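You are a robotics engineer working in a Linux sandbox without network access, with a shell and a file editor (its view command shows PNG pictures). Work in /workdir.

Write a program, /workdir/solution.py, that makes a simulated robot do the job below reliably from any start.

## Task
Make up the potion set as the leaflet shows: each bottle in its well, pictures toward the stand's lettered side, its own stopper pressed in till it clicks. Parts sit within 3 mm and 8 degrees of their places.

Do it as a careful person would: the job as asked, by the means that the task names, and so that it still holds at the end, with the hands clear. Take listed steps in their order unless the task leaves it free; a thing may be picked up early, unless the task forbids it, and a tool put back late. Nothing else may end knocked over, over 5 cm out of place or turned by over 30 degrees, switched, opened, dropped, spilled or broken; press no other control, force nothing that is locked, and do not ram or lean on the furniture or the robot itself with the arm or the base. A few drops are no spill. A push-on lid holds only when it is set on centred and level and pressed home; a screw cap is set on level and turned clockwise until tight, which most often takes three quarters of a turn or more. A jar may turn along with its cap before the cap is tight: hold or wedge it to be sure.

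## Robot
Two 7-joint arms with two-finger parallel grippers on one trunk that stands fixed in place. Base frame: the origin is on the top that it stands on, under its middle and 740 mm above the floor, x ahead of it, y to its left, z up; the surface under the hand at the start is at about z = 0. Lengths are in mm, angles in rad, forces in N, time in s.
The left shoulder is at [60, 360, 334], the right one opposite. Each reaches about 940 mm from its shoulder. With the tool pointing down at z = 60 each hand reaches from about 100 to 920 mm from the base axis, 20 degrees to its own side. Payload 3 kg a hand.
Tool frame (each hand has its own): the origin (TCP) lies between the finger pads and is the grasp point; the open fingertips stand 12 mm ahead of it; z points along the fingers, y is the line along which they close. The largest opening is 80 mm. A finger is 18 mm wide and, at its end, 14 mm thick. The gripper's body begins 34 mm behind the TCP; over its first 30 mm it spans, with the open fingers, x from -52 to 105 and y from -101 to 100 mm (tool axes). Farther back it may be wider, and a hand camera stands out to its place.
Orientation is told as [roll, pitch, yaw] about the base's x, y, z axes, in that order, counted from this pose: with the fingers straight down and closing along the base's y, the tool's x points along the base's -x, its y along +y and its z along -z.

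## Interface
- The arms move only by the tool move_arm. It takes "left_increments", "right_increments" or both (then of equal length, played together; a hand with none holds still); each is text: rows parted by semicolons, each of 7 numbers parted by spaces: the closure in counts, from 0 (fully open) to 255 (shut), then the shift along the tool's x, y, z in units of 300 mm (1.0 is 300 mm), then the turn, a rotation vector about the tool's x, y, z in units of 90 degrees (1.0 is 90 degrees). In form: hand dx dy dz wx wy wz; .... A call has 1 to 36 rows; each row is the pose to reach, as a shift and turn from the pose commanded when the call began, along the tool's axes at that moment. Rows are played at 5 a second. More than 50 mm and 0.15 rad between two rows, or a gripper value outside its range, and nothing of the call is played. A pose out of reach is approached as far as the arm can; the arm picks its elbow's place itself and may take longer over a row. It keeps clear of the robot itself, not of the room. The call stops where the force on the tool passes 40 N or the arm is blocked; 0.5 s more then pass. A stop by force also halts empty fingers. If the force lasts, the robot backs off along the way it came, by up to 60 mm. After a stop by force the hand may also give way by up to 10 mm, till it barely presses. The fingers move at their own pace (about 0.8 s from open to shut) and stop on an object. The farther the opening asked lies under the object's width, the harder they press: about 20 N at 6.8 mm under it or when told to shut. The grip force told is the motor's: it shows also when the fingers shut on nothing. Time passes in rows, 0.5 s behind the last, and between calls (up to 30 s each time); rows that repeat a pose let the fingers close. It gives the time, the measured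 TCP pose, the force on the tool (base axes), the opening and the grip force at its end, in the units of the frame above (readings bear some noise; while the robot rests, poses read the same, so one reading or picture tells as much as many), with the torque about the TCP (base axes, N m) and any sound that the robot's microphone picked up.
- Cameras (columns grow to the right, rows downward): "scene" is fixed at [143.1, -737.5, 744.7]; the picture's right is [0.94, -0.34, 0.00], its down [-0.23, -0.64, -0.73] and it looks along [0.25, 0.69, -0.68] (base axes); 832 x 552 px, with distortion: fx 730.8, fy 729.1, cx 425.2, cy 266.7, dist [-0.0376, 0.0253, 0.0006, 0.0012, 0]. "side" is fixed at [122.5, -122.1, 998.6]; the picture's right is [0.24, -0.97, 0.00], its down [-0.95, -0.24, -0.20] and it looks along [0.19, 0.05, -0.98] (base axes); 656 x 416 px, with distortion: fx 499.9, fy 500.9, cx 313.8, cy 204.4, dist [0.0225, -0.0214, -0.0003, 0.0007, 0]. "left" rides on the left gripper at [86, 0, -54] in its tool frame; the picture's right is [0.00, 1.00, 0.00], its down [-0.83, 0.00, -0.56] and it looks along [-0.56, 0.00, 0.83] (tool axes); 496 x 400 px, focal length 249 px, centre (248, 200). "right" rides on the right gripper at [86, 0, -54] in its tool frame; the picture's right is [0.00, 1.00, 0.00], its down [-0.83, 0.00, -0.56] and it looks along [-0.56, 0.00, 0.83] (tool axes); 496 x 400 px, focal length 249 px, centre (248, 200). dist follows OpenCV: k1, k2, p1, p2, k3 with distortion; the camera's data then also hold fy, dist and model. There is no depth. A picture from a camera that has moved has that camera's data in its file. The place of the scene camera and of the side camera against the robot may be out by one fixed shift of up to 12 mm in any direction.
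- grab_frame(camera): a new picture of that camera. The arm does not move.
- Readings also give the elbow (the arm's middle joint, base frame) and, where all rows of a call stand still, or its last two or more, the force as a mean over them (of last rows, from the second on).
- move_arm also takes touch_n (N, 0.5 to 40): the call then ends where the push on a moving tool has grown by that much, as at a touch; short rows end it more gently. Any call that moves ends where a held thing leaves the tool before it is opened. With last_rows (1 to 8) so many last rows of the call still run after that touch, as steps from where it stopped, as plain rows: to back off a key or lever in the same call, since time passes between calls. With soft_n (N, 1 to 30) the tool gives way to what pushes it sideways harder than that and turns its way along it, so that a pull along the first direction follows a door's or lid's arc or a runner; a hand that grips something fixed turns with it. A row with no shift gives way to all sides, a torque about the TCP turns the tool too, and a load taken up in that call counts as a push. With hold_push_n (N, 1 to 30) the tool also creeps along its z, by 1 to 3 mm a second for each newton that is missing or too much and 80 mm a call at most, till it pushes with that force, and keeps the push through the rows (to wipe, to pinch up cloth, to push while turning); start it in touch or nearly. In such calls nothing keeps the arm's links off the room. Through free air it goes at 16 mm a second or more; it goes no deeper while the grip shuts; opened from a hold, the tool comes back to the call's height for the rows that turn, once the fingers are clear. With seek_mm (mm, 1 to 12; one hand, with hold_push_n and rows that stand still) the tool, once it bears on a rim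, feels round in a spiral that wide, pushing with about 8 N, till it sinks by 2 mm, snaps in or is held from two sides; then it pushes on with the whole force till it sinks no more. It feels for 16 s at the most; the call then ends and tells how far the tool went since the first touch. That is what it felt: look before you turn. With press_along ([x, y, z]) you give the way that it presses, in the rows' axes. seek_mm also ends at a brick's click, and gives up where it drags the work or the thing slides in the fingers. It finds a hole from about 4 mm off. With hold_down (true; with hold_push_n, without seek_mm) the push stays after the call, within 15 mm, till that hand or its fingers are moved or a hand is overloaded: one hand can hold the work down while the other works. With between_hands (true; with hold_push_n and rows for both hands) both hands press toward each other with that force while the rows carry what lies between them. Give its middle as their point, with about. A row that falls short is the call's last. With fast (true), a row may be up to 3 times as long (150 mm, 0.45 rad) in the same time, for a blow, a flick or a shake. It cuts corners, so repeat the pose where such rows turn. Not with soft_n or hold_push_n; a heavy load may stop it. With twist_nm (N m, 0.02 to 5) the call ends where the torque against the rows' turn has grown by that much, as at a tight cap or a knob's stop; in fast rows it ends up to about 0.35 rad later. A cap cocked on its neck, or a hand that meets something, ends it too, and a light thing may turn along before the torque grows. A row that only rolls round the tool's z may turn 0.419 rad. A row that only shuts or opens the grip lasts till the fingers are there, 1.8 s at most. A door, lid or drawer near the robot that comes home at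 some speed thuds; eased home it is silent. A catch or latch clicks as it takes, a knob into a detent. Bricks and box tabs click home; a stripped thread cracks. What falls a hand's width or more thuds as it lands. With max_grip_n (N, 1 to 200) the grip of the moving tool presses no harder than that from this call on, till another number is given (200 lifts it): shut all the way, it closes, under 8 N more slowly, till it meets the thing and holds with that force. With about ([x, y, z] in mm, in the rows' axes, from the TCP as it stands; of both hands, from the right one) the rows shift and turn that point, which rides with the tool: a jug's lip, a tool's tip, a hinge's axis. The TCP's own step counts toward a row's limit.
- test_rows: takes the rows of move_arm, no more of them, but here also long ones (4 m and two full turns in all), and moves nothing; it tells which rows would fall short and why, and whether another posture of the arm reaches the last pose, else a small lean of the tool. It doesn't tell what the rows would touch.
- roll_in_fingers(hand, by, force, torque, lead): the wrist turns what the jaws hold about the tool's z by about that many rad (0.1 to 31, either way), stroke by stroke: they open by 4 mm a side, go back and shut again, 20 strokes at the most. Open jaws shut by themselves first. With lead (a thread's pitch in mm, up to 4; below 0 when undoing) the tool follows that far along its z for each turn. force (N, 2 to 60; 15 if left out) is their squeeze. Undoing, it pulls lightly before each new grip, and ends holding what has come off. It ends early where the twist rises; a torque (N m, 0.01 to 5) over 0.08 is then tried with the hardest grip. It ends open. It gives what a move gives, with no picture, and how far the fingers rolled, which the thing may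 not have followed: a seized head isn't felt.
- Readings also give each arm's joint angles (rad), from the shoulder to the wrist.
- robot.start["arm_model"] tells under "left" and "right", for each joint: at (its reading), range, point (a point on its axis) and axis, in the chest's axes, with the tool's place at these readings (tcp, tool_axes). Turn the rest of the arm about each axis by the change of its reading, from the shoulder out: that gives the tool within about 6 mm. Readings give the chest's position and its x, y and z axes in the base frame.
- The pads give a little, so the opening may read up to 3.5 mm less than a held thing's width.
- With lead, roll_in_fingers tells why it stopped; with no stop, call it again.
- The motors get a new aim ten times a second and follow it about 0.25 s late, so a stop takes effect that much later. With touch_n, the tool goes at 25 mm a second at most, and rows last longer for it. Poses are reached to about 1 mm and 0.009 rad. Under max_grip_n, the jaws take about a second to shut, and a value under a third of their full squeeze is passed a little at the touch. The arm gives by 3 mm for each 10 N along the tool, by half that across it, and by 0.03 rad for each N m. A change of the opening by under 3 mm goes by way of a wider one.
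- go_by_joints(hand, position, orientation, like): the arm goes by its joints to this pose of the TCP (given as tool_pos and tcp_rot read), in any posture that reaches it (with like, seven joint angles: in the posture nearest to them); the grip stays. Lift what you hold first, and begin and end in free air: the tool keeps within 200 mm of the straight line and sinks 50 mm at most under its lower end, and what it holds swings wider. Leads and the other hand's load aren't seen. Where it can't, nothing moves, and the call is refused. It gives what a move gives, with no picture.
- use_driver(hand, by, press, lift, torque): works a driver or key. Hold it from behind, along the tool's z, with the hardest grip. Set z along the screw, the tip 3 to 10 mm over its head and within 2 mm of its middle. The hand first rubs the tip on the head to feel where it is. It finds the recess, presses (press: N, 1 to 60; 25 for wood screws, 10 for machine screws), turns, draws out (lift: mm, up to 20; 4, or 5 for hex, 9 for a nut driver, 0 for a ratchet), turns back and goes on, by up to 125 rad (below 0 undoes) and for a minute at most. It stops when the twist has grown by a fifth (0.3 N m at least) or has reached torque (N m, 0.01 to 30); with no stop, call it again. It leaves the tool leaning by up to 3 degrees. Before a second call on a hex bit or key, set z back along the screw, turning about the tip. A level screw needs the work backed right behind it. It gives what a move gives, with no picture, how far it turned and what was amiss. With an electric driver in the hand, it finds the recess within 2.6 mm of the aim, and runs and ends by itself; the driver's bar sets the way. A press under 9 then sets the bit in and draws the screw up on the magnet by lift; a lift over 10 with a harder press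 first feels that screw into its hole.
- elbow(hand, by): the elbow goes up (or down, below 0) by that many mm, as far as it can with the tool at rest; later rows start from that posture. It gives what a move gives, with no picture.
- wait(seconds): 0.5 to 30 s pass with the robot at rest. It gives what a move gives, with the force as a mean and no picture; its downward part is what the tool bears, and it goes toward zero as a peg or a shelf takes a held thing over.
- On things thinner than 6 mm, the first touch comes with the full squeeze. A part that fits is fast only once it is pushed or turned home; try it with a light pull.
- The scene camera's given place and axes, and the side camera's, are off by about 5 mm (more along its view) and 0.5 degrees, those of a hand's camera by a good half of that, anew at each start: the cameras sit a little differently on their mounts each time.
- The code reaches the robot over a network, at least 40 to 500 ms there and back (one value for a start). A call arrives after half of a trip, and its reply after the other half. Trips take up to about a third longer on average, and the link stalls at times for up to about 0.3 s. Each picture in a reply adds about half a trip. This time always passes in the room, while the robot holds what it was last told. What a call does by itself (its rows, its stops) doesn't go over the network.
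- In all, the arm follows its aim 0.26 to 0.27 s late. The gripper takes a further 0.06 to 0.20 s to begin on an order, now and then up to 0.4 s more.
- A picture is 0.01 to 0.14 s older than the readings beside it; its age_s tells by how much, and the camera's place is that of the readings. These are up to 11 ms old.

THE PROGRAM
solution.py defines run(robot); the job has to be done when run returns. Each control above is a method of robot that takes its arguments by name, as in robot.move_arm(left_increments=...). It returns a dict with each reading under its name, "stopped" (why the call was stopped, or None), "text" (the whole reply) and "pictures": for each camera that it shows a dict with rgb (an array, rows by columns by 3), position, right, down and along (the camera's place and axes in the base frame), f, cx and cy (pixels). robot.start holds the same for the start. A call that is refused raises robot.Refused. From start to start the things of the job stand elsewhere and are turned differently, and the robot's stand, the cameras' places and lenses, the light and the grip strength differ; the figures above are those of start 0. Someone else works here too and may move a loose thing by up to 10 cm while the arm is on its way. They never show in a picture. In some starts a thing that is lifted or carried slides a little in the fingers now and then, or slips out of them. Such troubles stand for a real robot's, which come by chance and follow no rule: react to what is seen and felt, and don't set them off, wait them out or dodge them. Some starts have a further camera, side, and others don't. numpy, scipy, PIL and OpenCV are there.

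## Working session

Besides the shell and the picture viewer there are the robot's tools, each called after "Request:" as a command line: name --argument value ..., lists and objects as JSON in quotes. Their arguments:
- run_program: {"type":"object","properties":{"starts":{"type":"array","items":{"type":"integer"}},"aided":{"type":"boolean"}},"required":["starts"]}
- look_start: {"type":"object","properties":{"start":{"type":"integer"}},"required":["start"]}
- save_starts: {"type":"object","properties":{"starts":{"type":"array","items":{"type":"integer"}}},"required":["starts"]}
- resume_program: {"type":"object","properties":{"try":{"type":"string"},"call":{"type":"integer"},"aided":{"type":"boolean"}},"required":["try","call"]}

Start 0 reads:
t: 0.0
left_tool_pos: [589.8, 63.3, 330.9]
left_tcp_rot: [0.0, 0.0, 0.0]
left_wrist_force: [-0.6, 0.0, -0.5]
left_moment: [-0.01, 0.02, 0.0]
left_gripper_width: 80.0
left_grip_force: 0.1
left_joint angles: [0.414, 0.18, 0.103, 1.84, -0.021, 1.122, 0.524]
left_elbow: [181.9, 297.6, 631.9]
right_tool_pos: [514.7, -376.6, 249.5]
right_tcp_rot: [0.0, 0.0, 0.0]
right_wrist_force: [-0.2, -0.4, -0.6]
right_moment: [-0.01, -0.01, 0.0]
right_gripper_width: 80.0
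right_grip_force: 0.2
right_joint angles: [-0.056, -0.162, 0.019, 2.485, 0.003, 0.817, -0.04]
right_elbow: [92.3, -361.0, 659.0]
chest position: [0.1, -0.1, 333.9]
chest axes: [[1.0, 0.0, 0.0], [0.0, 1.0, 0.0], [0.0, 0.0, 1.0]]
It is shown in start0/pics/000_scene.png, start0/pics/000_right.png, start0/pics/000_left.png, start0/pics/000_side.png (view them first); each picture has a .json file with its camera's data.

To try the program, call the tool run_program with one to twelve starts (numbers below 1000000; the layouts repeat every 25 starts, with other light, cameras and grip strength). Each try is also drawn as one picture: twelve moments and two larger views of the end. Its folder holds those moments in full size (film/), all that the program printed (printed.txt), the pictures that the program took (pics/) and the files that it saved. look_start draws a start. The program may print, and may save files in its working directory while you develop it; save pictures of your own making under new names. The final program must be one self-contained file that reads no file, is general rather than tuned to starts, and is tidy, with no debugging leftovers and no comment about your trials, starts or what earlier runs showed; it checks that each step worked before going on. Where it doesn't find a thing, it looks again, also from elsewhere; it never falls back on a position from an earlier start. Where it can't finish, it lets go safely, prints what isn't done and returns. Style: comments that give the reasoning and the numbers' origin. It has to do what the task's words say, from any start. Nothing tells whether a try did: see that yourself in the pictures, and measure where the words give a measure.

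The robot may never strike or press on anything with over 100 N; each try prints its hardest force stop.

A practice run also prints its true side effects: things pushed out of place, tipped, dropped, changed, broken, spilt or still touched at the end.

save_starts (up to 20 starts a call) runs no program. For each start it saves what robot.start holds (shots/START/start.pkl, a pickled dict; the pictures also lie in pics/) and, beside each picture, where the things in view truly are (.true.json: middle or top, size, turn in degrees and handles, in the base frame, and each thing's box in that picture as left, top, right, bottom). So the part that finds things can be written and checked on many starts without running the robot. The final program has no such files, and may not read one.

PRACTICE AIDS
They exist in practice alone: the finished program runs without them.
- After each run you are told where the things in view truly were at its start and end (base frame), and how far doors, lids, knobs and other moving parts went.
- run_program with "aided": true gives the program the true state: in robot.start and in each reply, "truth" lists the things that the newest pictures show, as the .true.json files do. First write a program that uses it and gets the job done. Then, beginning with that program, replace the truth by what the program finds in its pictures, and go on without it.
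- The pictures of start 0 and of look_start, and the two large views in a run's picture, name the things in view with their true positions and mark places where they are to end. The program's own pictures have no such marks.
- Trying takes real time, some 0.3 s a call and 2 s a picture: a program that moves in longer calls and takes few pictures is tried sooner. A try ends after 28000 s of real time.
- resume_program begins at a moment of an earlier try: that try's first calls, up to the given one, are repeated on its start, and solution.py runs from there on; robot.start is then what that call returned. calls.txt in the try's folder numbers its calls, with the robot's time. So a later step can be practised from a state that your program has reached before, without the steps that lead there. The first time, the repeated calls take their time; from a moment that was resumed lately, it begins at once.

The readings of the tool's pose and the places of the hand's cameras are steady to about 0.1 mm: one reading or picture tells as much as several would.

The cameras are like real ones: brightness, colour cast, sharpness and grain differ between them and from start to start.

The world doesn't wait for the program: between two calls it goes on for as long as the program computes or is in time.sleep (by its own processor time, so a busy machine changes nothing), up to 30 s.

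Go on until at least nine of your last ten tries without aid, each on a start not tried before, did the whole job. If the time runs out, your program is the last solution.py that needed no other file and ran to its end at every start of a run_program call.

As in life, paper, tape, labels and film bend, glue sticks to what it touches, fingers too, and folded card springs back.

```bash
cd /workdir; ls -laR . | head -50; cat start0/pics/*.json; nproc; free -g; python3 -c "import cv2, scipy, numpy; print(cv2.__version__, scipy.__version__, numpy.__version__)"; pip list 2>/dev/null
```

```text
.:
total 16
drwxr-xr-x  4 agent agent 4096 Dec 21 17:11 .
drwxr-xr-x 22 root  root  4096 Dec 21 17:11 ..
drwxr-xr-x  2 agent agent 4096 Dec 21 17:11 pics
drwxr-xr-x  3 agent agent 4096 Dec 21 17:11 start0

./pics:
total 8
drwxr-xr-x 2 agent agent 4096 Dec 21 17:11 .
drwxr-xr-x 4 agent agent 4096 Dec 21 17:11 ..

./start0:
total 12
drwxr-xr-x 3 agent agent 4096 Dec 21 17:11 .
drwxr-xr-x 4 agent agent 4096 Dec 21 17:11 ..
drwxr-xr-x 2 agent agent 4096 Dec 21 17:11 pics

./start0/pics:
total 1400
drwxr-xr-x 2 agent agent   4096 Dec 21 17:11 .
drwxr-xr-x 3 agent agent   4096 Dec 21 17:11 ..
-rw-r--r-- 1 agent agent    191 Jan  1  1970 000_left.json
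-rw-r--r-- 1 agent agent 230312 Jan  1  1970 000_left.png
-rw-r--r-- 1 agent agent    193 Jan  1  1970 000_right.json
-rw-r--r-- 1 agent agent 232788 Jan  1  1970 000_right.png
-rw-r--r-- 1 agent agent    274 Jan  1  1970 000_scene.json
-rw-r--r-- 1 agent agent 571184 Jan  1  1970 000_scene.png
-rw-r--r-- 1 agent agent    275 Jan  1  1970 000_side.json
-rw-r--r-- 1 agent agent 368386 Jan  1  1970 000_side.png
{"position": [503.3, 64.0, 384.8], "right": [0.0004, 1.0, 0.0007], "down": [0.8268, -0.0007, 0.5625], "along": [0.5625, 0.0004, -0.8268], "f": 249.2, "cx": 248.0, "cy": 200.0, "age_s": 0.128}{"position": [428.9, -376.3, 303.4], "right": [0.0001, 1.0, 0.0008], "down": [0.8268, -0.0005, 0.5625], "along": [0.5625, 0.0007, -0.8268], "f": 249.2, "cx": 248.0, "cy": 200.0, "age_s": 0.117}{"position": [143.1, -737.5, 744.7], "right": [0.9405, -0.3398, 0.0], "down": [-0.2325, -0.6435, -0.7292], "along": [0.2478, 0.6858, -0.6843], "f": 730.8, "cx": 425.2, "cy": 266.7, "fy": 729.1, "dist": [-0.0376, 0.0253, 0.0006, 0.0012, 0], "model": "radial", "age_s": 0.126}{"position": [122.5, -122.1, 998.6], "right": [0.2417, -0.9703, 0.0], "down": [-0.9516, -0.2371, -0.1955], "along": [0.1897, 0.0473, -0.9807], "f": 499.9, "cx": 313.8, "cy": 204.4, "fy": 500.9, "dist": [0.0225, -0.0214, -0.0003, 0.0007, 0], "model": "radial", "age_s": 0.107}2
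               total        used        free      shared  buff/cache   available
Mem:               3           0           3           0           0           3
Swap:              0           0           0
4.12.0 1.16.1 2.3.5
```

View /workdir/start0/pics/000_scene.png

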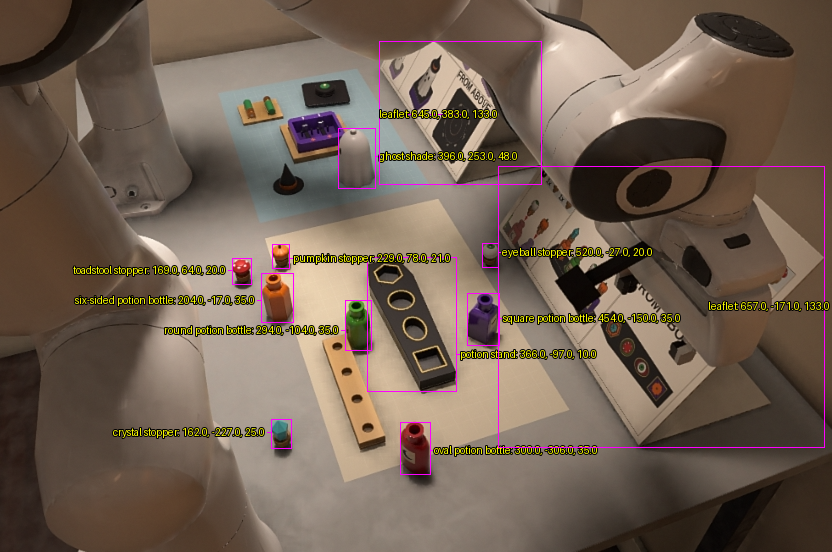

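View /workdir/start0/pics/000_right.png

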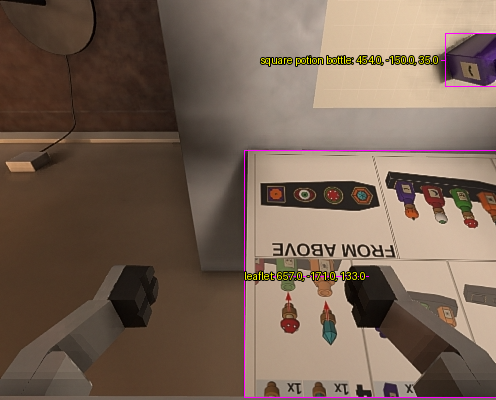

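View /workdir/start0/pics/000_left.png

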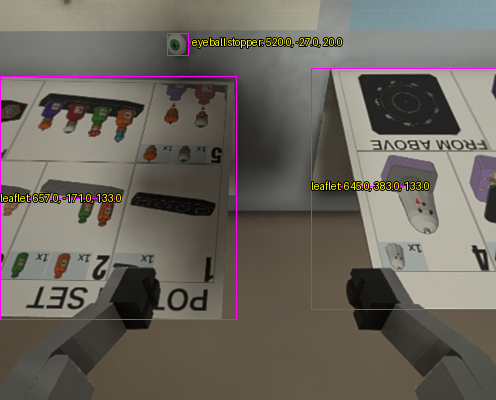

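View /workdir/start0/pics/000_side.png

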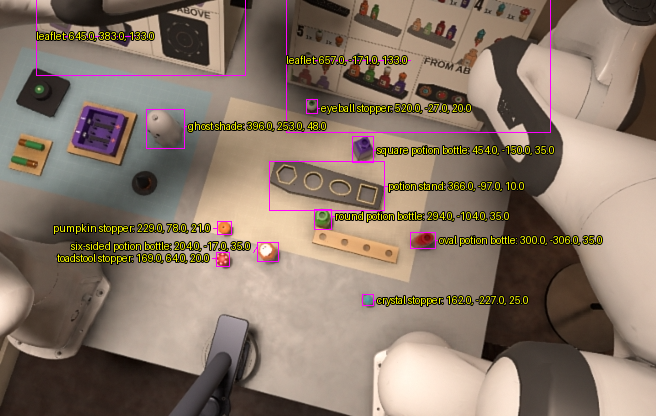

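Request:
save_starts --starts '[0,1,2,3,4,5,6,7,8,9,10,11,12,13,14,15,16,17,18,19]'

```text
shots/0: start.pkl, pics/000_scene.true.json, pics/000_right.true.json, pics/000_left.true.json, pics/000_side.true.json
shots/1: start.pkl, pics/000_scene.true.json, pics/000_right.true.json, pics/000_left.true.json, pics/000_side.true.json
shots/2: start.pkl, pics/000_scene.true.json, pics/000_right.true.json, pics/000_left.true.json, pics/000_side.true.json
shots/3: start.pkl, pics/000_scene.true.json, pics/000_right.true.json, pics/000_left.true.json, pics/000_side.true.json
shots/4: start.pkl, pics/000_scene.true.json, pics/000_right.true.json, pics/000_left.true.json, pics/000_side.true.json
shots/5: start.pkl, pics/000_scene.true.json, pics/000_right.true.json, pics/000_left.true.json, pics/000_side.true.json
shots/6: start.pkl, pics/000_scene.true.json, pics/000_right.true.json, pics/000_left.true.json, pics/000_side.true.json
shots/7: start.pkl, pics/000_scene.true.json, pics/000_right.true.json, pics/000_left.true.json, pics/000_side.true.json
shots/8: start.pkl, pics/000_scene.true.json, pics/000_right.true.json, pics/000_left.true.json, pics/000_side.true.json
shots/9: start.pkl, pics/000_scene.true.json, pics/000_right.true.json, pics/000_left.true.json, pics/000_side.true.json
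shots/10: start.pkl, pics/000_scene.true.json, pics/000_right.true.json, pics/000_left.true.json, pics/000_side.true.json
shots/11: start.pkl, pics/000_scene.true.json, pics/000_right.true.json, pics/000_left.true.json, pics/000_side.true.json
shots/12: start.pkl, pics/000_scene.true.json, pics/000_right.true.json, pics/000_left.true.json, pics/000_side.true.json
shots/13: start.pkl, pics/000_scene.true.json, pics/000_right.true.json, pics/000_left.true.json, pics/000_side.true.json
shots/14: start.pkl, pics/000_scene.true.json, pics/000_right.true.json, pics/000_left.true.json, pics/000_side.true.json
shots/15: start.pkl, pics/000_scene.true.json, pics/000_right.true.json, pics/000_left.true.json, pics/000_side.true.json
shots/16: start.pkl, pics/000_scene.true.json, pics/000_right.true.json, pics/000_left.true.json, pics/000_side.true.json
shots/17: start.pkl, pics/000_scene.true.json, pics/000_right.true.json, pics/000_left.true.json, pics/000_side.true.json
shots/18: start.pkl, pics/000_scene.true.json, pics/000_right.true.json, pics/000_left.true.json, pics/000_side.true.json
shots/19: start.pkl, pics/000_scene.true.json, pics/000_right.true.json, pics/000_left.true.json, pics/000_side.true.json
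```

```bash
cd /workdir; ls shots/0 shots/0/pics; cat shots/0/pics/000_scene.true.json; echo; cat shots/0/pics/000_side.true.json; echo; python3 -c "
import pickle
d=pickle.load(open('shots/0/start.pkl','rb'))
for k,v in d.items():
    if k=='pictures':
        for c,p in v.items(): print(c,{a:(b.shape if a=='rgb' else b) for a,b in p.items()})
    else: print(k,repr(v))
"
```

```text
shots/0:
pics
start.pkl

shots/0/pics:
000_left.json
000_left.png
000_left.true.json
000_right.json
000_right.png
000_right.true.json
000_scene.json
000_scene.png
000_scene.true.json
000_side.json
000_side.png
000_side.true.json
{"time_s": 0.0, "things": [{"name": "potion stand", "centre": [366.0, -97.0, 10.0], "size": [228.0, 66.0, 20.0], "yaw": -90.0, "tilt": 0, "foot_top_z": [0.0, 20.0], "box": [367, 257, 456, 391]}, {"name": "round potion bottle", "centre": [294.0, -104.0, 35.0], "size": [32.0, 32.0, 70.0], "yaw": -86.0, "tilt": 0, "foot_top_z": [0.0, 70.0], "box": [345, 300, 371, 350]}, {"name": "square potion bottle", "centre": [454.0, -150.0, 35.0], "size": [30.0, 30.0, 70.0], "yaw": 37.0, "tilt": 0, "foot_top_z": [0.0, 70.0], "box": [467, 293, 499, 345]}, {"name": "six-sided potion bottle", "centre": [204.0, -17.0, 35.0], "size": [37.0, 32.0, 70.0], "yaw": -129.0, "tilt": 0, "foot_top_z": [0.0, 70.0], "box": [261, 273, 293, 322]}, {"name": "oval potion bottle", "centre": [300.0, -306.0, 35.0], "size": [38.0, 25.0, 70.0], "yaw": -60.0, "tilt": 0, "foot_top_z": [0.0, 70.0], "box": [400, 422, 430, 474]}, {"name": "toadstool stopper", "centre": [169.0, 64.0, 20.0], "size": [26.0, 26.0, 39.0], "yaw": 127.0, "tilt": 0, "foot_top_z": [0.0, 39.0], "box": [232, 258, 251, 284]}, {"name": "pumpkin stopper", "centre": [229.0, 78.0, 21.0], "size": [25.0, 25.0, 42.0], "yaw": 157.0, "tilt": 0, "foot_top_z":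 [0.0, 42.0], "box": [272, 244, 289, 268]}, {"name": "crystal stopper", "centre": [162.0, -227.0, 25.0], "size": [21.0, 21.0, 49.0], "yaw": 154.0, "tilt": 0, "foot_top_z": [0.0, 49.0], "box": [271, 419, 291, 448]}, {"name": "eyeball stopper", "centre": [520.0, -27.0, 20.0], "size": [23.0, 23.0, 39.0], "yaw": 167.0, "tilt": 0, "foot_top_z": [0.0, 39.0], "box": [482, 243, 498, 267]}, {"name": "leaflet", "centre": [657.0, -171.0, 133.0], "size": [420.0, 193.0, 265.0], "yaw": -91.0, "tilt": 0, "foot_top_z": [0.0, 265.0], "box": [498, 166, 824, 447]}, {"name": "ghost shade", "centre": [396.0, 253.0, 48.0], "size": [61.0, 61.0, 96.0], "yaw": -100.0, "tilt": 0, "foot_top_z": [0.0, 96.0], "box": [338, 128, 375, 188]}, {"name": "leaflet", "centre": [645.0, 383.0, 133.0], "size": [420.0, 193.0, 265.0], "yaw": -90.0, "tilt": 0, "foot_top_z": [0.0, 265.0], "box": [379, 41, 541, 184]}]}
{"time_s": 0.0, "things": [{"name": "potion stand", "centre": [366.0, -97.0, 10.0], "size": [228.0, 66.0, 20.0], "yaw": -90.0, "tilt": 0, "foot_top_z": [0.0, 20.0], "box": [269, 161, 384, 210]}, {"name": "round potion bottle", "centre": [294.0, -104.0, 35.0], "size": [32.0, 32.0, 70.0], "yaw": -86.0, "tilt": 0, "foot_top_z": [0.0, 70.0], "box": [314, 209, 331, 229]}, {"name": "square potion bottle", "centre": [454.0, -150.0, 35.0], "size": [30.0, 30.0, 70.0], "yaw": 37.0, "tilt": 0, "foot_top_z": [0.0, 70.0], "box": [352, 136, 373, 162]}, {"name": "six-sided potion bottle", "centre": [204.0, -17.0, 35.0], "size": [37.0, 32.0, 70.0], "yaw": -129.0, "tilt": 0, "foot_top_z": [0.0, 70.0], "box": [257, 242, 278, 261]}, {"name": "oval potion bottle", "centre": [300.0, -306.0, 35.0], "size": [38.0, 25.0, 70.0], "yaw": -60.0, "tilt": 0, "foot_top_z": [0.0, 70.0], "box": [410, 232, 435, 248]}, {"name": "toadstool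 stopper", "centre": [169.0, 64.0, 20.0], "size": [26.0, 26.0, 39.0], "yaw": 127.0, "tilt": 0, "foot_top_z": [0.0, 39.0], "box": [216, 252, 229, 266]}, {"name": "pumpkin stopper", "centre": [229.0, 78.0, 21.0], "size": [25.0, 25.0, 42.0], "yaw": 157.0, "tilt": 0, "foot_top_z": [0.0, 42.0], "box": [217, 221, 231, 234]}, {"name": "crystal stopper", "centre": [162.0, -227.0, 25.0], "size": [21.0, 21.0, 49.0], "yaw": 154.0, "tilt": 0, "foot_top_z": [0.0, 49.0], "box": [362, 294, 373, 305]}, {"name": "eyeball stopper", "centre": [520.0, -27.0, 20.0], "size": [23.0, 23.0, 39.0], "yaw": 167.0, "tilt": 0, "foot_top_z": [0.0, 39.0], "box": [306, 99, 317, 113]}, {"name": "leaflet", "centre": [657.0, -171.0, 133.0], "size": [420.0, 193.0, 265.0], "yaw": -91.0, "tilt": 0, "foot_top_z": [0.0, 265.0], "box": [286, -15, 550, 132]}, {"name": "ghost shade", "centre": [396.0, 253.0, 48.0], "size": [61.0, 61.0, 96.0], "yaw": -100.0, "tilt": 0, "foot_top_z": [0.0, 96.0], "box": [146, 109, 184, 148]}, {"name": "leaflet", "centre": [645.0, 383.0, 133.0], "size": [420.0, 193.0, 265.0], "yaw": -90.0, "tilt": 0, "foot_top_z": [0.0, 265.0], "box": [36, -1, 245, 75]}]}
stopped None
text 't: 0.0\nleft_tool_pos: [589.8, 63.3, 330.9]\nleft_tcp_rot: [0.0, 0.0, 0.0]\nleft_wrist_force: [-0.6, 0.0, -0.5]\nleft_moment: [-0.01, 0.02, 0.0]\nleft_gripper_width: 80.0\nleft_grip_force: 0.1\nleft_joint angles: [0.414, 0.18, 0.103, 1.84, -0.021, 1.122, 0.524]\nleft_elbow: [181.9, 297.6, 631.9]\nright_tool_pos: [514.7, -376.6, 249.5]\nright_tcp_rot: [0.0, 0.0, 0.0]\nright_wrist_force: [-0.2, -0.4, -0.6]\nright_moment: [-0.01, -0.01, 0.0]\nright_gripper_width: 80.0\nright_grip_force: 0.2\nright_joint angles: [-0.056, -0.162, 0.019, 2.485, 0.003, 0.817, -0.04]\nright_elbow: [92.3, -361.0, 659.0]\nchest position: [0.1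, -0.1, 333.9]\nchest axes: [[1.0, 0.0, 0.0], [0.0, 1.0, 0.0], [0.0, 0.0, 1.0]]'
t 0.0
left_tool_pos [589.8, 63.3, 330.9]
left_tcp_rot [0.0, 0.0, 0.0]
left_wrist_force [-0.6, 0.0, -0.5]
left_moment [-0.01, 0.02, 0.0]
left_gripper_width 80.0
left_grip_force 0.1
left_joint angles [0.414, 0.18, 0.103, 1.84, -0.021, 1.122, 0.524]
left_elbow [181.9, 297.6, 631.9]
right_tool_pos [514.7, -376.6, 249.5]
right_tcp_rot [0.0, 0.0, 0.0]
right_wrist_force [-0.2, -0.4, -0.6]
right_moment [-0.01, -0.01, 0.0]
right_gripper_width 80.0
right_grip_force 0.2
right_joint angles [-0.056, -0.162, 0.019, 2.485, 0.003, 0.817, -0.04]
right_elbow [92.3, -361.0, 659.0]
chest position [0.1, -0.1, 333.9]
chest axes [[1.0, 0.0, 0.0], [0.0, 1.0, 0.0], [0.0, 0.0, 1.0]]
scene {'position': array([ 143.1, -737.5,  744.7]), 'right': array([ 0.9405, -0.3398,  0.    ]), 'down': array([-0.2325, -0.6435, -0.7292]), 'along': array([ 0.2478,  0.6858, -0.6843]), 'f': 730.8, 'cx': 425.2, 'cy': 266.7, 'fy': 729.1, 'dist': array([-0.0376,  0.0253,  0.0006,  0.0012,  0.    ]), 'model': 'radial', 'age_s': 0.126, 'rgb': (552, 832, 3)}
right {'position': array([ 428.9, -376.3,  303.4]), 'right': array([1.e-04, 1.e+00, 8.e-04]), 'down': array([ 8.268e-01, -5.000e-04,  5.625e-01]), 'along': array([ 5.625e-01,  7.000e-04, -8.268e-01]), 'f': 249.2, 'cx': 248.0, 'cy': 200.0, 'age_s': 0.117, 'rgb': (400, 496, 3)}
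left {'position': array([503.3,  64. , 384.8]), 'right': array([4.e-04, 1.e+00, 7.e-04]), 'down': array([ 8.268e-01, -7.000e-04,  5.625e-01]), 'along': array([ 5.625e-01,  4.000e-04, -8.268e-01]), 'f': 249.2, 'cx': 248.0, 'cy': 200.0, 'age_s': 0.128, 'rgb': (400, 496, 3)}
side {'position': array([ 122.5, -122.1,  998.6]), 'right': array([ 0.2417, -0.9703,  0.    ]), 'down': array([-0.9516, -0.2371, -0.1955]), 'along': array([ 0.1897,  0.0473, -0.9807]), 'f': 499.9, 'cx': 313.8, 'cy': 204.4, 'fy': 500.9, 'dist': array([ 0.0225, -0.0214, -0.0003,  0.0007,  0.    ]), 'model': 'radial', 'age_s': 0.107, 'rgb': (416, 656, 3)}
arm_model {'left': {'at': [0.41364, 0.17994, 0.10332, 1.84045, -0.02042, 1.12225, 0.52412], 'range': [[-2.86234, 2.86234], [-1.72788, 1.72788], [-2.86234, 2.86234], [0.10472, 3.03687], [-2.86234, 2.86234], [-0.57596, 3.12414], [-3.64774, 2.07694]], 'point': [[60.0, 360.0, 0.0], [60.0, 360.0, 0.0], [111.8, 337.3, 310.9], [182.3, 297.0, 296.3], [513.6, 107.4, 204.1], [513.6, 107.4, 204.1], [589.8, 63.3, 97.1]], 'axis': [[0.0, 0.0, -1.0], [0.402, 0.9156, 0.0], [-0.1638, 0.0719, -0.9839], [0.4928, 0.87, -0.0185], [-0.7801, 0.451, 0.4336], [0.5006, 0.8657, 0.0], [0.0, 0.0, 1.0]], 'slides': [False, False, False, False, False, False, False], 'tcp': [589.8, 63.3, -2.9], 'tool_axes': [[-1.0, 0.0001, 0.0], [0.0001, 1.0, 0.0], [0.0, 0.0, -1.0]]}, 'right': {'at': [-0.0562, -0.16179, 0.01937, 2.48605, 0.00419, 0.81734, -0.04014], 'range': [[-2.86234, 2.86234], [-1.72788, 1.72788], [-2.86234, 2.86234], [0.10472, 3.03687], [-2.86234, 2.86234], [-0.57596, 3.12414], [-3.64774, 2.07694]], 'point': [[60.0, -360.0, 0.0], [60.0, -360.0, 0.0], [9.2, -357.1, 311.9], [90.5, -360.1, 325.2], [426.8, -373.2, 122.6], [426.8, -373.2, 122.6], [514.7, -376.7, 15.6]], 'axis': [[0.0, 0.0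, 1.0], [0.0562, 0.9984, 0.0], [-0.1608, 0.009, 0.9869], [0.037, 0.9993, -0.0031], [0.7288, -0.0291, -0.6842], [0.0399, 0.9992, 0.0], [0.0, 0.0, -1.0]], 'slides': [False, False, False, False, False, False, False], 'tcp': [514.7, -376.7, -84.4], 'tool_axes': [[-1.0, -0.0001, 0.0], [-0.0001, 1.0, 0.0], [0.0, 0.0, -1.0]]}}
```

Request:
save_starts --starts '[20,21,22,23,24]'

```text
shots/20: start.pkl, pics/000_scene.true.json, pics/000_right.true.json, pics/000_left.true.json, pics/000_side.true.json
shots/21: start.pkl, pics/000_scene.true.json, pics/000_right.true.json, pics/000_left.true.json, pics/000_side.true.json
shots/22: start.pkl, pics/000_scene.true.json, pics/000_right.true.json, pics/000_left.true.json, pics/000_side.true.json
shots/23: start.pkl, pics/000_scene.true.json, pics/000_right.true.json, pics/000_left.true.json, pics/000_side.true.json
shots/24: start.pkl, pics/000_scene.true.json, pics/000_right.true.json, pics/000_left.true.json, pics/000_side.true.json
```

```bash
cd /workdir; mkdir -p v; cat > mont.py <<'E'
import cv2, numpy as np, sys
def mont(ims, cols, out, scale=1.0, labels=None):
    h=max(i.shape[0] for i in ims); w=max(i.shape[1] for i in ims)
    rows=(len(ims)+cols-1)//cols
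    M=np.zeros((rows*h,cols*w,3),np.uint8)
    for k,i in enumerate(ims):
        y,x=(k//cols)*h,(k%cols)*w
        M[y:y+i.shape[0],x:x+i.shape[1]]=i
        if labels: cv2.putText(M,str(labels[k]),(x+3,y+14),0,0.5,(0,255,255),1)
    if scale!=1: M=cv2.resize(M,None,fx=scale,fy=scale,interpolation=cv2.INTER_AREA if scale<1 else cv2.INTER_CUBIC)
    cv2.imwrite(out,M)
E
python3 -c "
from mont import *
import pickle
for a in range(0,25,9):
    r=range(a,min(a+9,25))
    mont([pickle.load(open(f'shots/{s}/start.pkl','rb'))['pictures']['scene']['rgb'][:,:,::-1] for s in r],3,f'v/sc{a}.png',0.75,list(r))
import json,glob
for s in range(25):
    d=pickle.load(open(f'shots/{s}/start.pkl','rb'))
    T={}
    for f in glob.glob(f'shots/{s}/pics/*.true.json'):
        for t in json.load(open(f))['things']: T[(t['name'],tuple(t['centre']))]=t
    print(s,list(d['pictures']),d['pictures']['scene']['position'],d['left_tool_pos'],d['right_tool_pos'],d['chest position'], d['left_tcp_rot'], d['right_tcp_rot'])
    for k in sorted(T): print('    ',T[k]['name'],T[k]['centre'],T[k]['size'],T[k]['yaw'],T[k]['tilt'])
" > v/all.txt; head -60 v/all.txt; grep -v '^  ' v/all.txt
```

```text
0 ['scene', 'right', 'left', 'side'] [ 143.1 -737.5  744.7] [589.8, 63.3, 330.9] [514.7, -376.6, 249.5] [0.1, -0.1, 333.9] [0.0, 0.0, 0.0] [0.0, 0.0, 0.0]
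     crystal stopper [162.0, -227.0, 25.0] [21.0, 21.0, 49.0] 154.0 0
     eyeball stopper [520.0, -27.0, 20.0] [23.0, 23.0, 39.0] 167.0 0
     ghost shade [396.0, 253.0, 48.0] [61.0, 61.0, 96.0] -100.0 0
     leaflet [645.0, 383.0, 133.0] [420.0, 193.0, 265.0] -90.0 0
     leaflet [657.0, -171.0, 133.0] [420.0, 193.0, 265.0] -91.0 0
     oval potion bottle [300.0, -306.0, 35.0] [38.0, 25.0, 70.0] -60.0 0
     potion stand [366.0, -97.0, 10.0] [228.0, 66.0, 20.0] -90.0 0
     pumpkin stopper [229.0, 78.0, 21.0] [25.0, 25.0, 42.0] 157.0 0
     round potion bottle [294.0, -104.0, 35.0] [32.0, 32.0, 70.0] -86.0 0
     six-sided potion bottle [204.0, -17.0, 35.0] [37.0, 32.0, 70.0] -129.0 0
     square potion bottle [454.0, -150.0, 35.0] [30.0, 30.0, 70.0] 37.0 0
     toadstool stopper [169.0, 64.0, 20.0] [26.0, 26.0, 39.0] 127.0 0
1 ['scene', 'right', 'left', 'side'] [-85.2 218.  810.9] [552.5, 15.0, 282.1] [489.1, -407.5, 265.8] [-0.1, -0.1, 334.0] [0.0, 0.0, 0.0] [0.0, 0.0, 0.0]
     crystal stopper [196.0, 103.0, 25.0] [21.0, 21.0, 49.0] -170.0 0
     eyeball stopper [366.0, -28.0, 20.0] [23.0, 23.0, 39.0] -177.0 0
     ghost shade [346.0, 303.0, 48.0] [61.0, 61.0, 96.0] -100.0 0
     leaflet [592.0, -86.0, 133.0] [420.0, 193.0, 265.0] -82.0 0
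     oval potion bottle [287.0, 23.0, 35.0] [38.0, 25.0, 70.0] 33.0 0
     potion stand [267.0, -316.0, 10.0] [228.0, 66.0, 20.0] -28.0 0
     pumpkin stopper [380.0, 69.0, 21.0] [25.0, 25.0, 42.0] -92.0 0
     round potion bottle [110.0, -9.0, 35.0] [32.0, 32.0, 70.0] 94.0 0
     six-sided potion bottle [126.0, 67.0, 35.0] [37.0, 32.0, 70.0] -153.0 0
     square potion bottle [313.0, -40.0, 35.0] [30.0, 30.0, 70.0] 151.0 0
     toadstool stopper [279.0, 136.0, 20.0] [26.0, 26.0, 39.0] 109.0 0
2 ['scene', 'right', 'left', 'side'] [406.4 475.8 683.5] [554.7, 75.7, 270.6] [437.0, -350.0, 338.2] [0.0, 0.1, 334.0] [0.0, 0.0, 0.0] [0.0, 0.0, 0.0]
     crystal stopper [262.0, -317.0, 10.0] [21.0, 21.0, 49.0] 71.0 94
     eyeball stopper [330.0, -353.0, 20.0] [23.0, 23.0, 39.0] 132.0 0
     ghost shade [396.0, 253.0, 48.0] [61.0, 61.0, 96.0] -100.0 0
     leaflet [645.0, 383.0, 133.0] [420.0, 193.0, 265.0] -90.0 0
     leaflet [661.0, -87.0, 133.0] [420.0, 193.0, 265.0] -91.0 0
     night light base [361.0, 383.0, 15.0] [88.0, 88.0, 30.0] -90.0 0
     oval potion bottle [315.0, 103.0, 35.0] [38.0, 25.0, 70.0] 84.0 0
     potion stand [414.0, -194.0, 10.0] [228.0, 66.0, 20.0] -107.0 0
     pumpkin stopper [298.0, -65.0, 21.0] [25.0, 25.0, 42.0] 125.0 0
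     round potion bottle [140.0, 117.0, 35.0] [32.0, 32.0, 70.0] 53.0 0
     six-sided potion bottle [391.0, 46.0, 35.0] [37.0, 32.0, 70.0] -166.0 0
     square potion bottle [473.0, 104.0, 35.0] [30.0, 30.0, 70.0] 165.0 0
     toadstool stopper [247.0, 111.0, 20.0] [26.0, 26.0, 39.0] 148.0 0
     witch hat [281.0, 268.0, 23.0] [52.0, 52.0, 46.0] -90.0 0
3 ['scene', 'right', 'left', 'side'] [   -7.2 -1030.6   713.6] [549.0, 94.6, 350.2] [457.3, -335.6, 325.4] [0.1, -0.1, 333.9] [0.0, 0.0, 0.0] [0.0, 0.0, 0.0]
     crystal stopper [322.0, -305.0, 25.0] [21.0, 21.0, 49.0] -126.0 0
     eyeball stopper [404.0, -77.0, 20.0] [23.0, 23.0, 39.0] -172.0 0
     ghost shade [396.0, 253.0, 48.0] [61.0, 61.0, 96.0] -100.0 0
     leaflet [645.0, 383.0, 133.0] [420.0, 193.0, 265.0] -90.0 0
     leaflet [662.0, -115.0, 133.0] [420.0, 193.0, 265.0] -87.0 0
     oval potion bottle [485.0, 131.0, 35.0] [38.0, 25.0, 70.0] 172.0 0
     potion stand [418.0, -168.0, 10.0] [228.0, 66.0, 20.0] -3.0 0
     pumpkin stopper [470.0, -41.0, 21.0] [25.0, 25.0, 42.0] 96.0 0
     round potion bottle [451.0, 60.0, 35.0] [32.0, 32.0, 70.0] -121.0 0
     six-sided potion bottle [289.0, 29.0, 35.0] [37.0, 32.0, 70.0] 14.0 0
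     square potion bottle [322.0, -68.0, 35.0] [30.0, 30.0, 70.0] 17.0 0
     toadstool stopper [262.0, -85.0, 20.0] [26.0, 26.0, 39.0] -117.0 0
4 ['scene', 'right', 'left', 'side'] [-192.5  334.2  765.9] [533.7, 147.1, 296.3] [455.5, -325.1, 314.6] [0.2, 0.0, 334.2] [0.0, 0.0, 0.0] [0.0, 0.0, 0.0]
     crystal stopper [301.0, -39.0, 25.0] [21.0, 21.0, 49.0] -19.0 0
     eyeball stopper [317.0, -103.0, 20.0] [23.0, 23.0, 39.0] -151.0 0
     ghost shade [396.0, 253.0, 48.0] [61.0, 61.0, 96.0] -100.0 0
     leaflet [645.0, 383.0, 133.0] [420.0, 193.0, 265.0] -90.0 0
     leaflet [668.0, -61.0, 133.0] [420.0, 193.0, 265.0] -89.0 0
     night light base [361.0, 383.0, 15.0] [88.0, 88.0, 30.0] -90.0 0
0 ['scene', 'right', 'left', 'side'] [ 143.1 -737.5  744.7] [589.8, 63.3, 330.9] [514.7, -376.6, 249.5] [0.1, -0.1, 333.9] [0.0, 0.0, 0.0] [0.0, 0.0, 0.0]
1 ['scene', 'right', 'left', 'side'] [-85.2 218.  810.9] [552.5, 15.0, 282.1] [489.1, -407.5, 265.8] [-0.1, -0.1, 334.0] [0.0, 0.0, 0.0] [0.0, 0.0, 0.0]
2 ['scene', 'right', 'left', 'side'] [406.4 475.8 683.5] [554.7, 75.7, 270.6] [437.0, -350.0, 338.2] [0.0, 0.1, 334.0] [0.0, 0.0, 0.0] [0.0, 0.0, 0.0]
3 ['scene', 'right', 'left', 'side'] [   -7.2 -1030.6   713.6] [549.0, 94.6, 350.2] [457.3, -335.6, 325.4] [0.1, -0.1, 333.9] [0.0, 0.0, 0.0] [0.0, 0.0, 0.0]
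4 ['scene', 'right', 'left', 'side'] [-192.5  334.2  765.9] [533.7, 147.1, 296.3] [455.5, -325.1, 314.6] [0.2, 0.0, 334.2] [0.0, 0.0, 0.0] [0.0, 0.0, 0.0]
5 ['scene', 'right', 'left', 'side'] [524.9 541.2 710.2] [689.2, 121.0, 308.4] [599.0, -346.6, 278.1] [-0.1, -0.1, 334.0] [0.0, 0.0, 0.0] [0.0, 0.0, 0.0]
6 ['scene', 'right', 'left', 'side'] [-112.   223.   776.4] [553.5, -83.2, 348.1] [396.0, -542.4, 326.3] [-0.2, 0.1, 333.9] [0.0, 0.0, 0.0] [0.0, 0.0, 0.0]
7 ['scene', 'right', 'left', 'side'] [338.9 563.8 726.7] [537.7, 120.0, 341.1] [507.6, -368.8, 244.9] [0.0, 0.1, 334.0] [0.0, 0.0, 0.0] [0.0, 0.0, 0.0]
8 ['scene', 'right', 'left', 'side'] [-36.5 360.3 788.4] [596.8, 148.3, 243.0] [535.9, -386.8, 330.9] [0.1, -0.1, 334.0] [0.0, 0.0, 0.0] [0.0, 0.0, 0.0]
9 ['scene', 'right', 'left', 'side'] [364.6 419.1 798.5] [539.7, 32.8, 296.0] [416.1, -458.7, 350.3] [0.0, -0.0, 333.9] [0.0, 0.0, 0.0] [0.0, 0.0, 0.0]
10 ['scene', 'right', 'left', 'side'] [-214.6  473.  1053.6] [693.9, 33.8, 248.0] [393.9, -366.9, 349.1] [0.1, 0.0, 334.0] [0.0, 0.0, 0.001] [-0.003, 0.002, 0.0]
11 ['scene', 'right', 'left', 'side'] [ 235.9 -715.   710.2] [557.0, 176.2, 261.0] [603.8, -224.5, 255.7] [-0.1, -0.1, 334.0] [0.0, 0.0, 0.0] [0.0, 0.0, 0.0]
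12 ['scene', 'right', 'left', 'side'] [-175.2  305.6  905.4] [602.9, 231.0, 324.3] [488.5, -305.9, 248.4] [-0.0, 0.2, 334.0] [0.0, 0.0, 0.0] [0.0, 0.0, 0.0]
13 ['scene', 'right', 'left', 'side'] [157.6 548.6 580.5] [604.7, 0.3, 298.6] [467.7, -451.7, 350.5] [-0.1, -0.0, 334.1] [0.0, 0.0, 0.0] [0.0, 0.0, 0.0]
14 ['scene', 'right', 'left', 'side'] [560.5 453.3 722.9] [607.7, 31.8, 290.7] [469.7, -416.0, 311.1] [0.1, 0.2, 334.0] [0.0, 0.0, 0.0] [0.0, 0.0, 0.0]
15 ['scene', 'right', 'left', 'side'] [ 123.6 -828.2  642.2] [644.2, 80.6, 261.9] [561.6, -395.4, 320.0] [-0.1, -0.0, 334.0] [0.0, 0.0, 0.0] [0.0, 0.0, 0.0]
16 ['scene', 'right', 'left', 'side'] [ 204.8 -615.1  786.9] [564.3, 230.6, 302.7] [470.7, -117.1, 264.9] [-0.2, 0.0, 334.0] [0.0, 0.0, 0.0] [0.0, 0.0, 0.0]
17 ['scene', 'right', 'left', 'side'] [317.8 537.1 737.6] [554.9, 72.9, 311.3] [421.2, -362.9, 323.1] [-0.0, -0.0, 334.2] [0.0, 0.0, 0.0] [-0.002, 0.0, 0.0]
18 ['scene', 'right', 'left', 'side'] [592.9 443.9 775.2] [667.3, 14.8, 302.2] [456.4, -431.6, 343.0] [0.0, 0.1, 334.1] [0.0, 0.0, 0.0] [0.0, 0.0, 0.0]
19 ['scene', 'right', 'left', 'side'] [ 242.1 -684.1  705.7] [584.8, 253.6, 306.8] [509.6, -225.6, 299.1] [0.0, 0.0, 334.0] [0.0, 0.0, 0.0] [0.0, 0.0, 0.0]
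20 ['scene', 'right', 'left', 'side'] [ 33.9 180.6 840.4] [647.7, -23.9, 299.7] [462.6, -487.2, 298.0] [-0.0, -0.1, 333.9] [0.0, 0.0, 0.0] [0.0, 0.0, 0.0]
21 ['scene', 'right', 'left', 'side'] [  56.3 -796.   595.6] [558.3, 41.9, 331.8] [503.2, -444.9, 274.0] [0.1, -0.2, 334.0] [0.0, 0.0, 0.0] [0.0, 0.0, 0.0]
22 ['scene', 'right', 'left', 'side'] [-47.8 213.4 811.5] [645.1, -45.9, 280.8] [422.2, -387.7, 297.2] [0.1, -0.2, 334.0] [0.0, 0.0, 0.0] [0.0, 0.0, 0.0]
23 ['scene', 'right', 'left', 'side'] [-91.6  -5.8 878.1] [592.8, 177.3, 286.4] [477.3, -229.5, 289.7] [-0.2, 0.1, 333.9] [0.0, 0.0, 0.0] [0.0, 0.0, 0.0]
24 ['scene', 'right', 'left', 'side'] [-257.3  296.5  702.6] [556.4, 62.5, 280.8] [479.5, -470.3, 278.9] [0.2, 0.2, 333.9] [0.0, 0.0, 0.0] [0.0, 0.0, 0.0]
```

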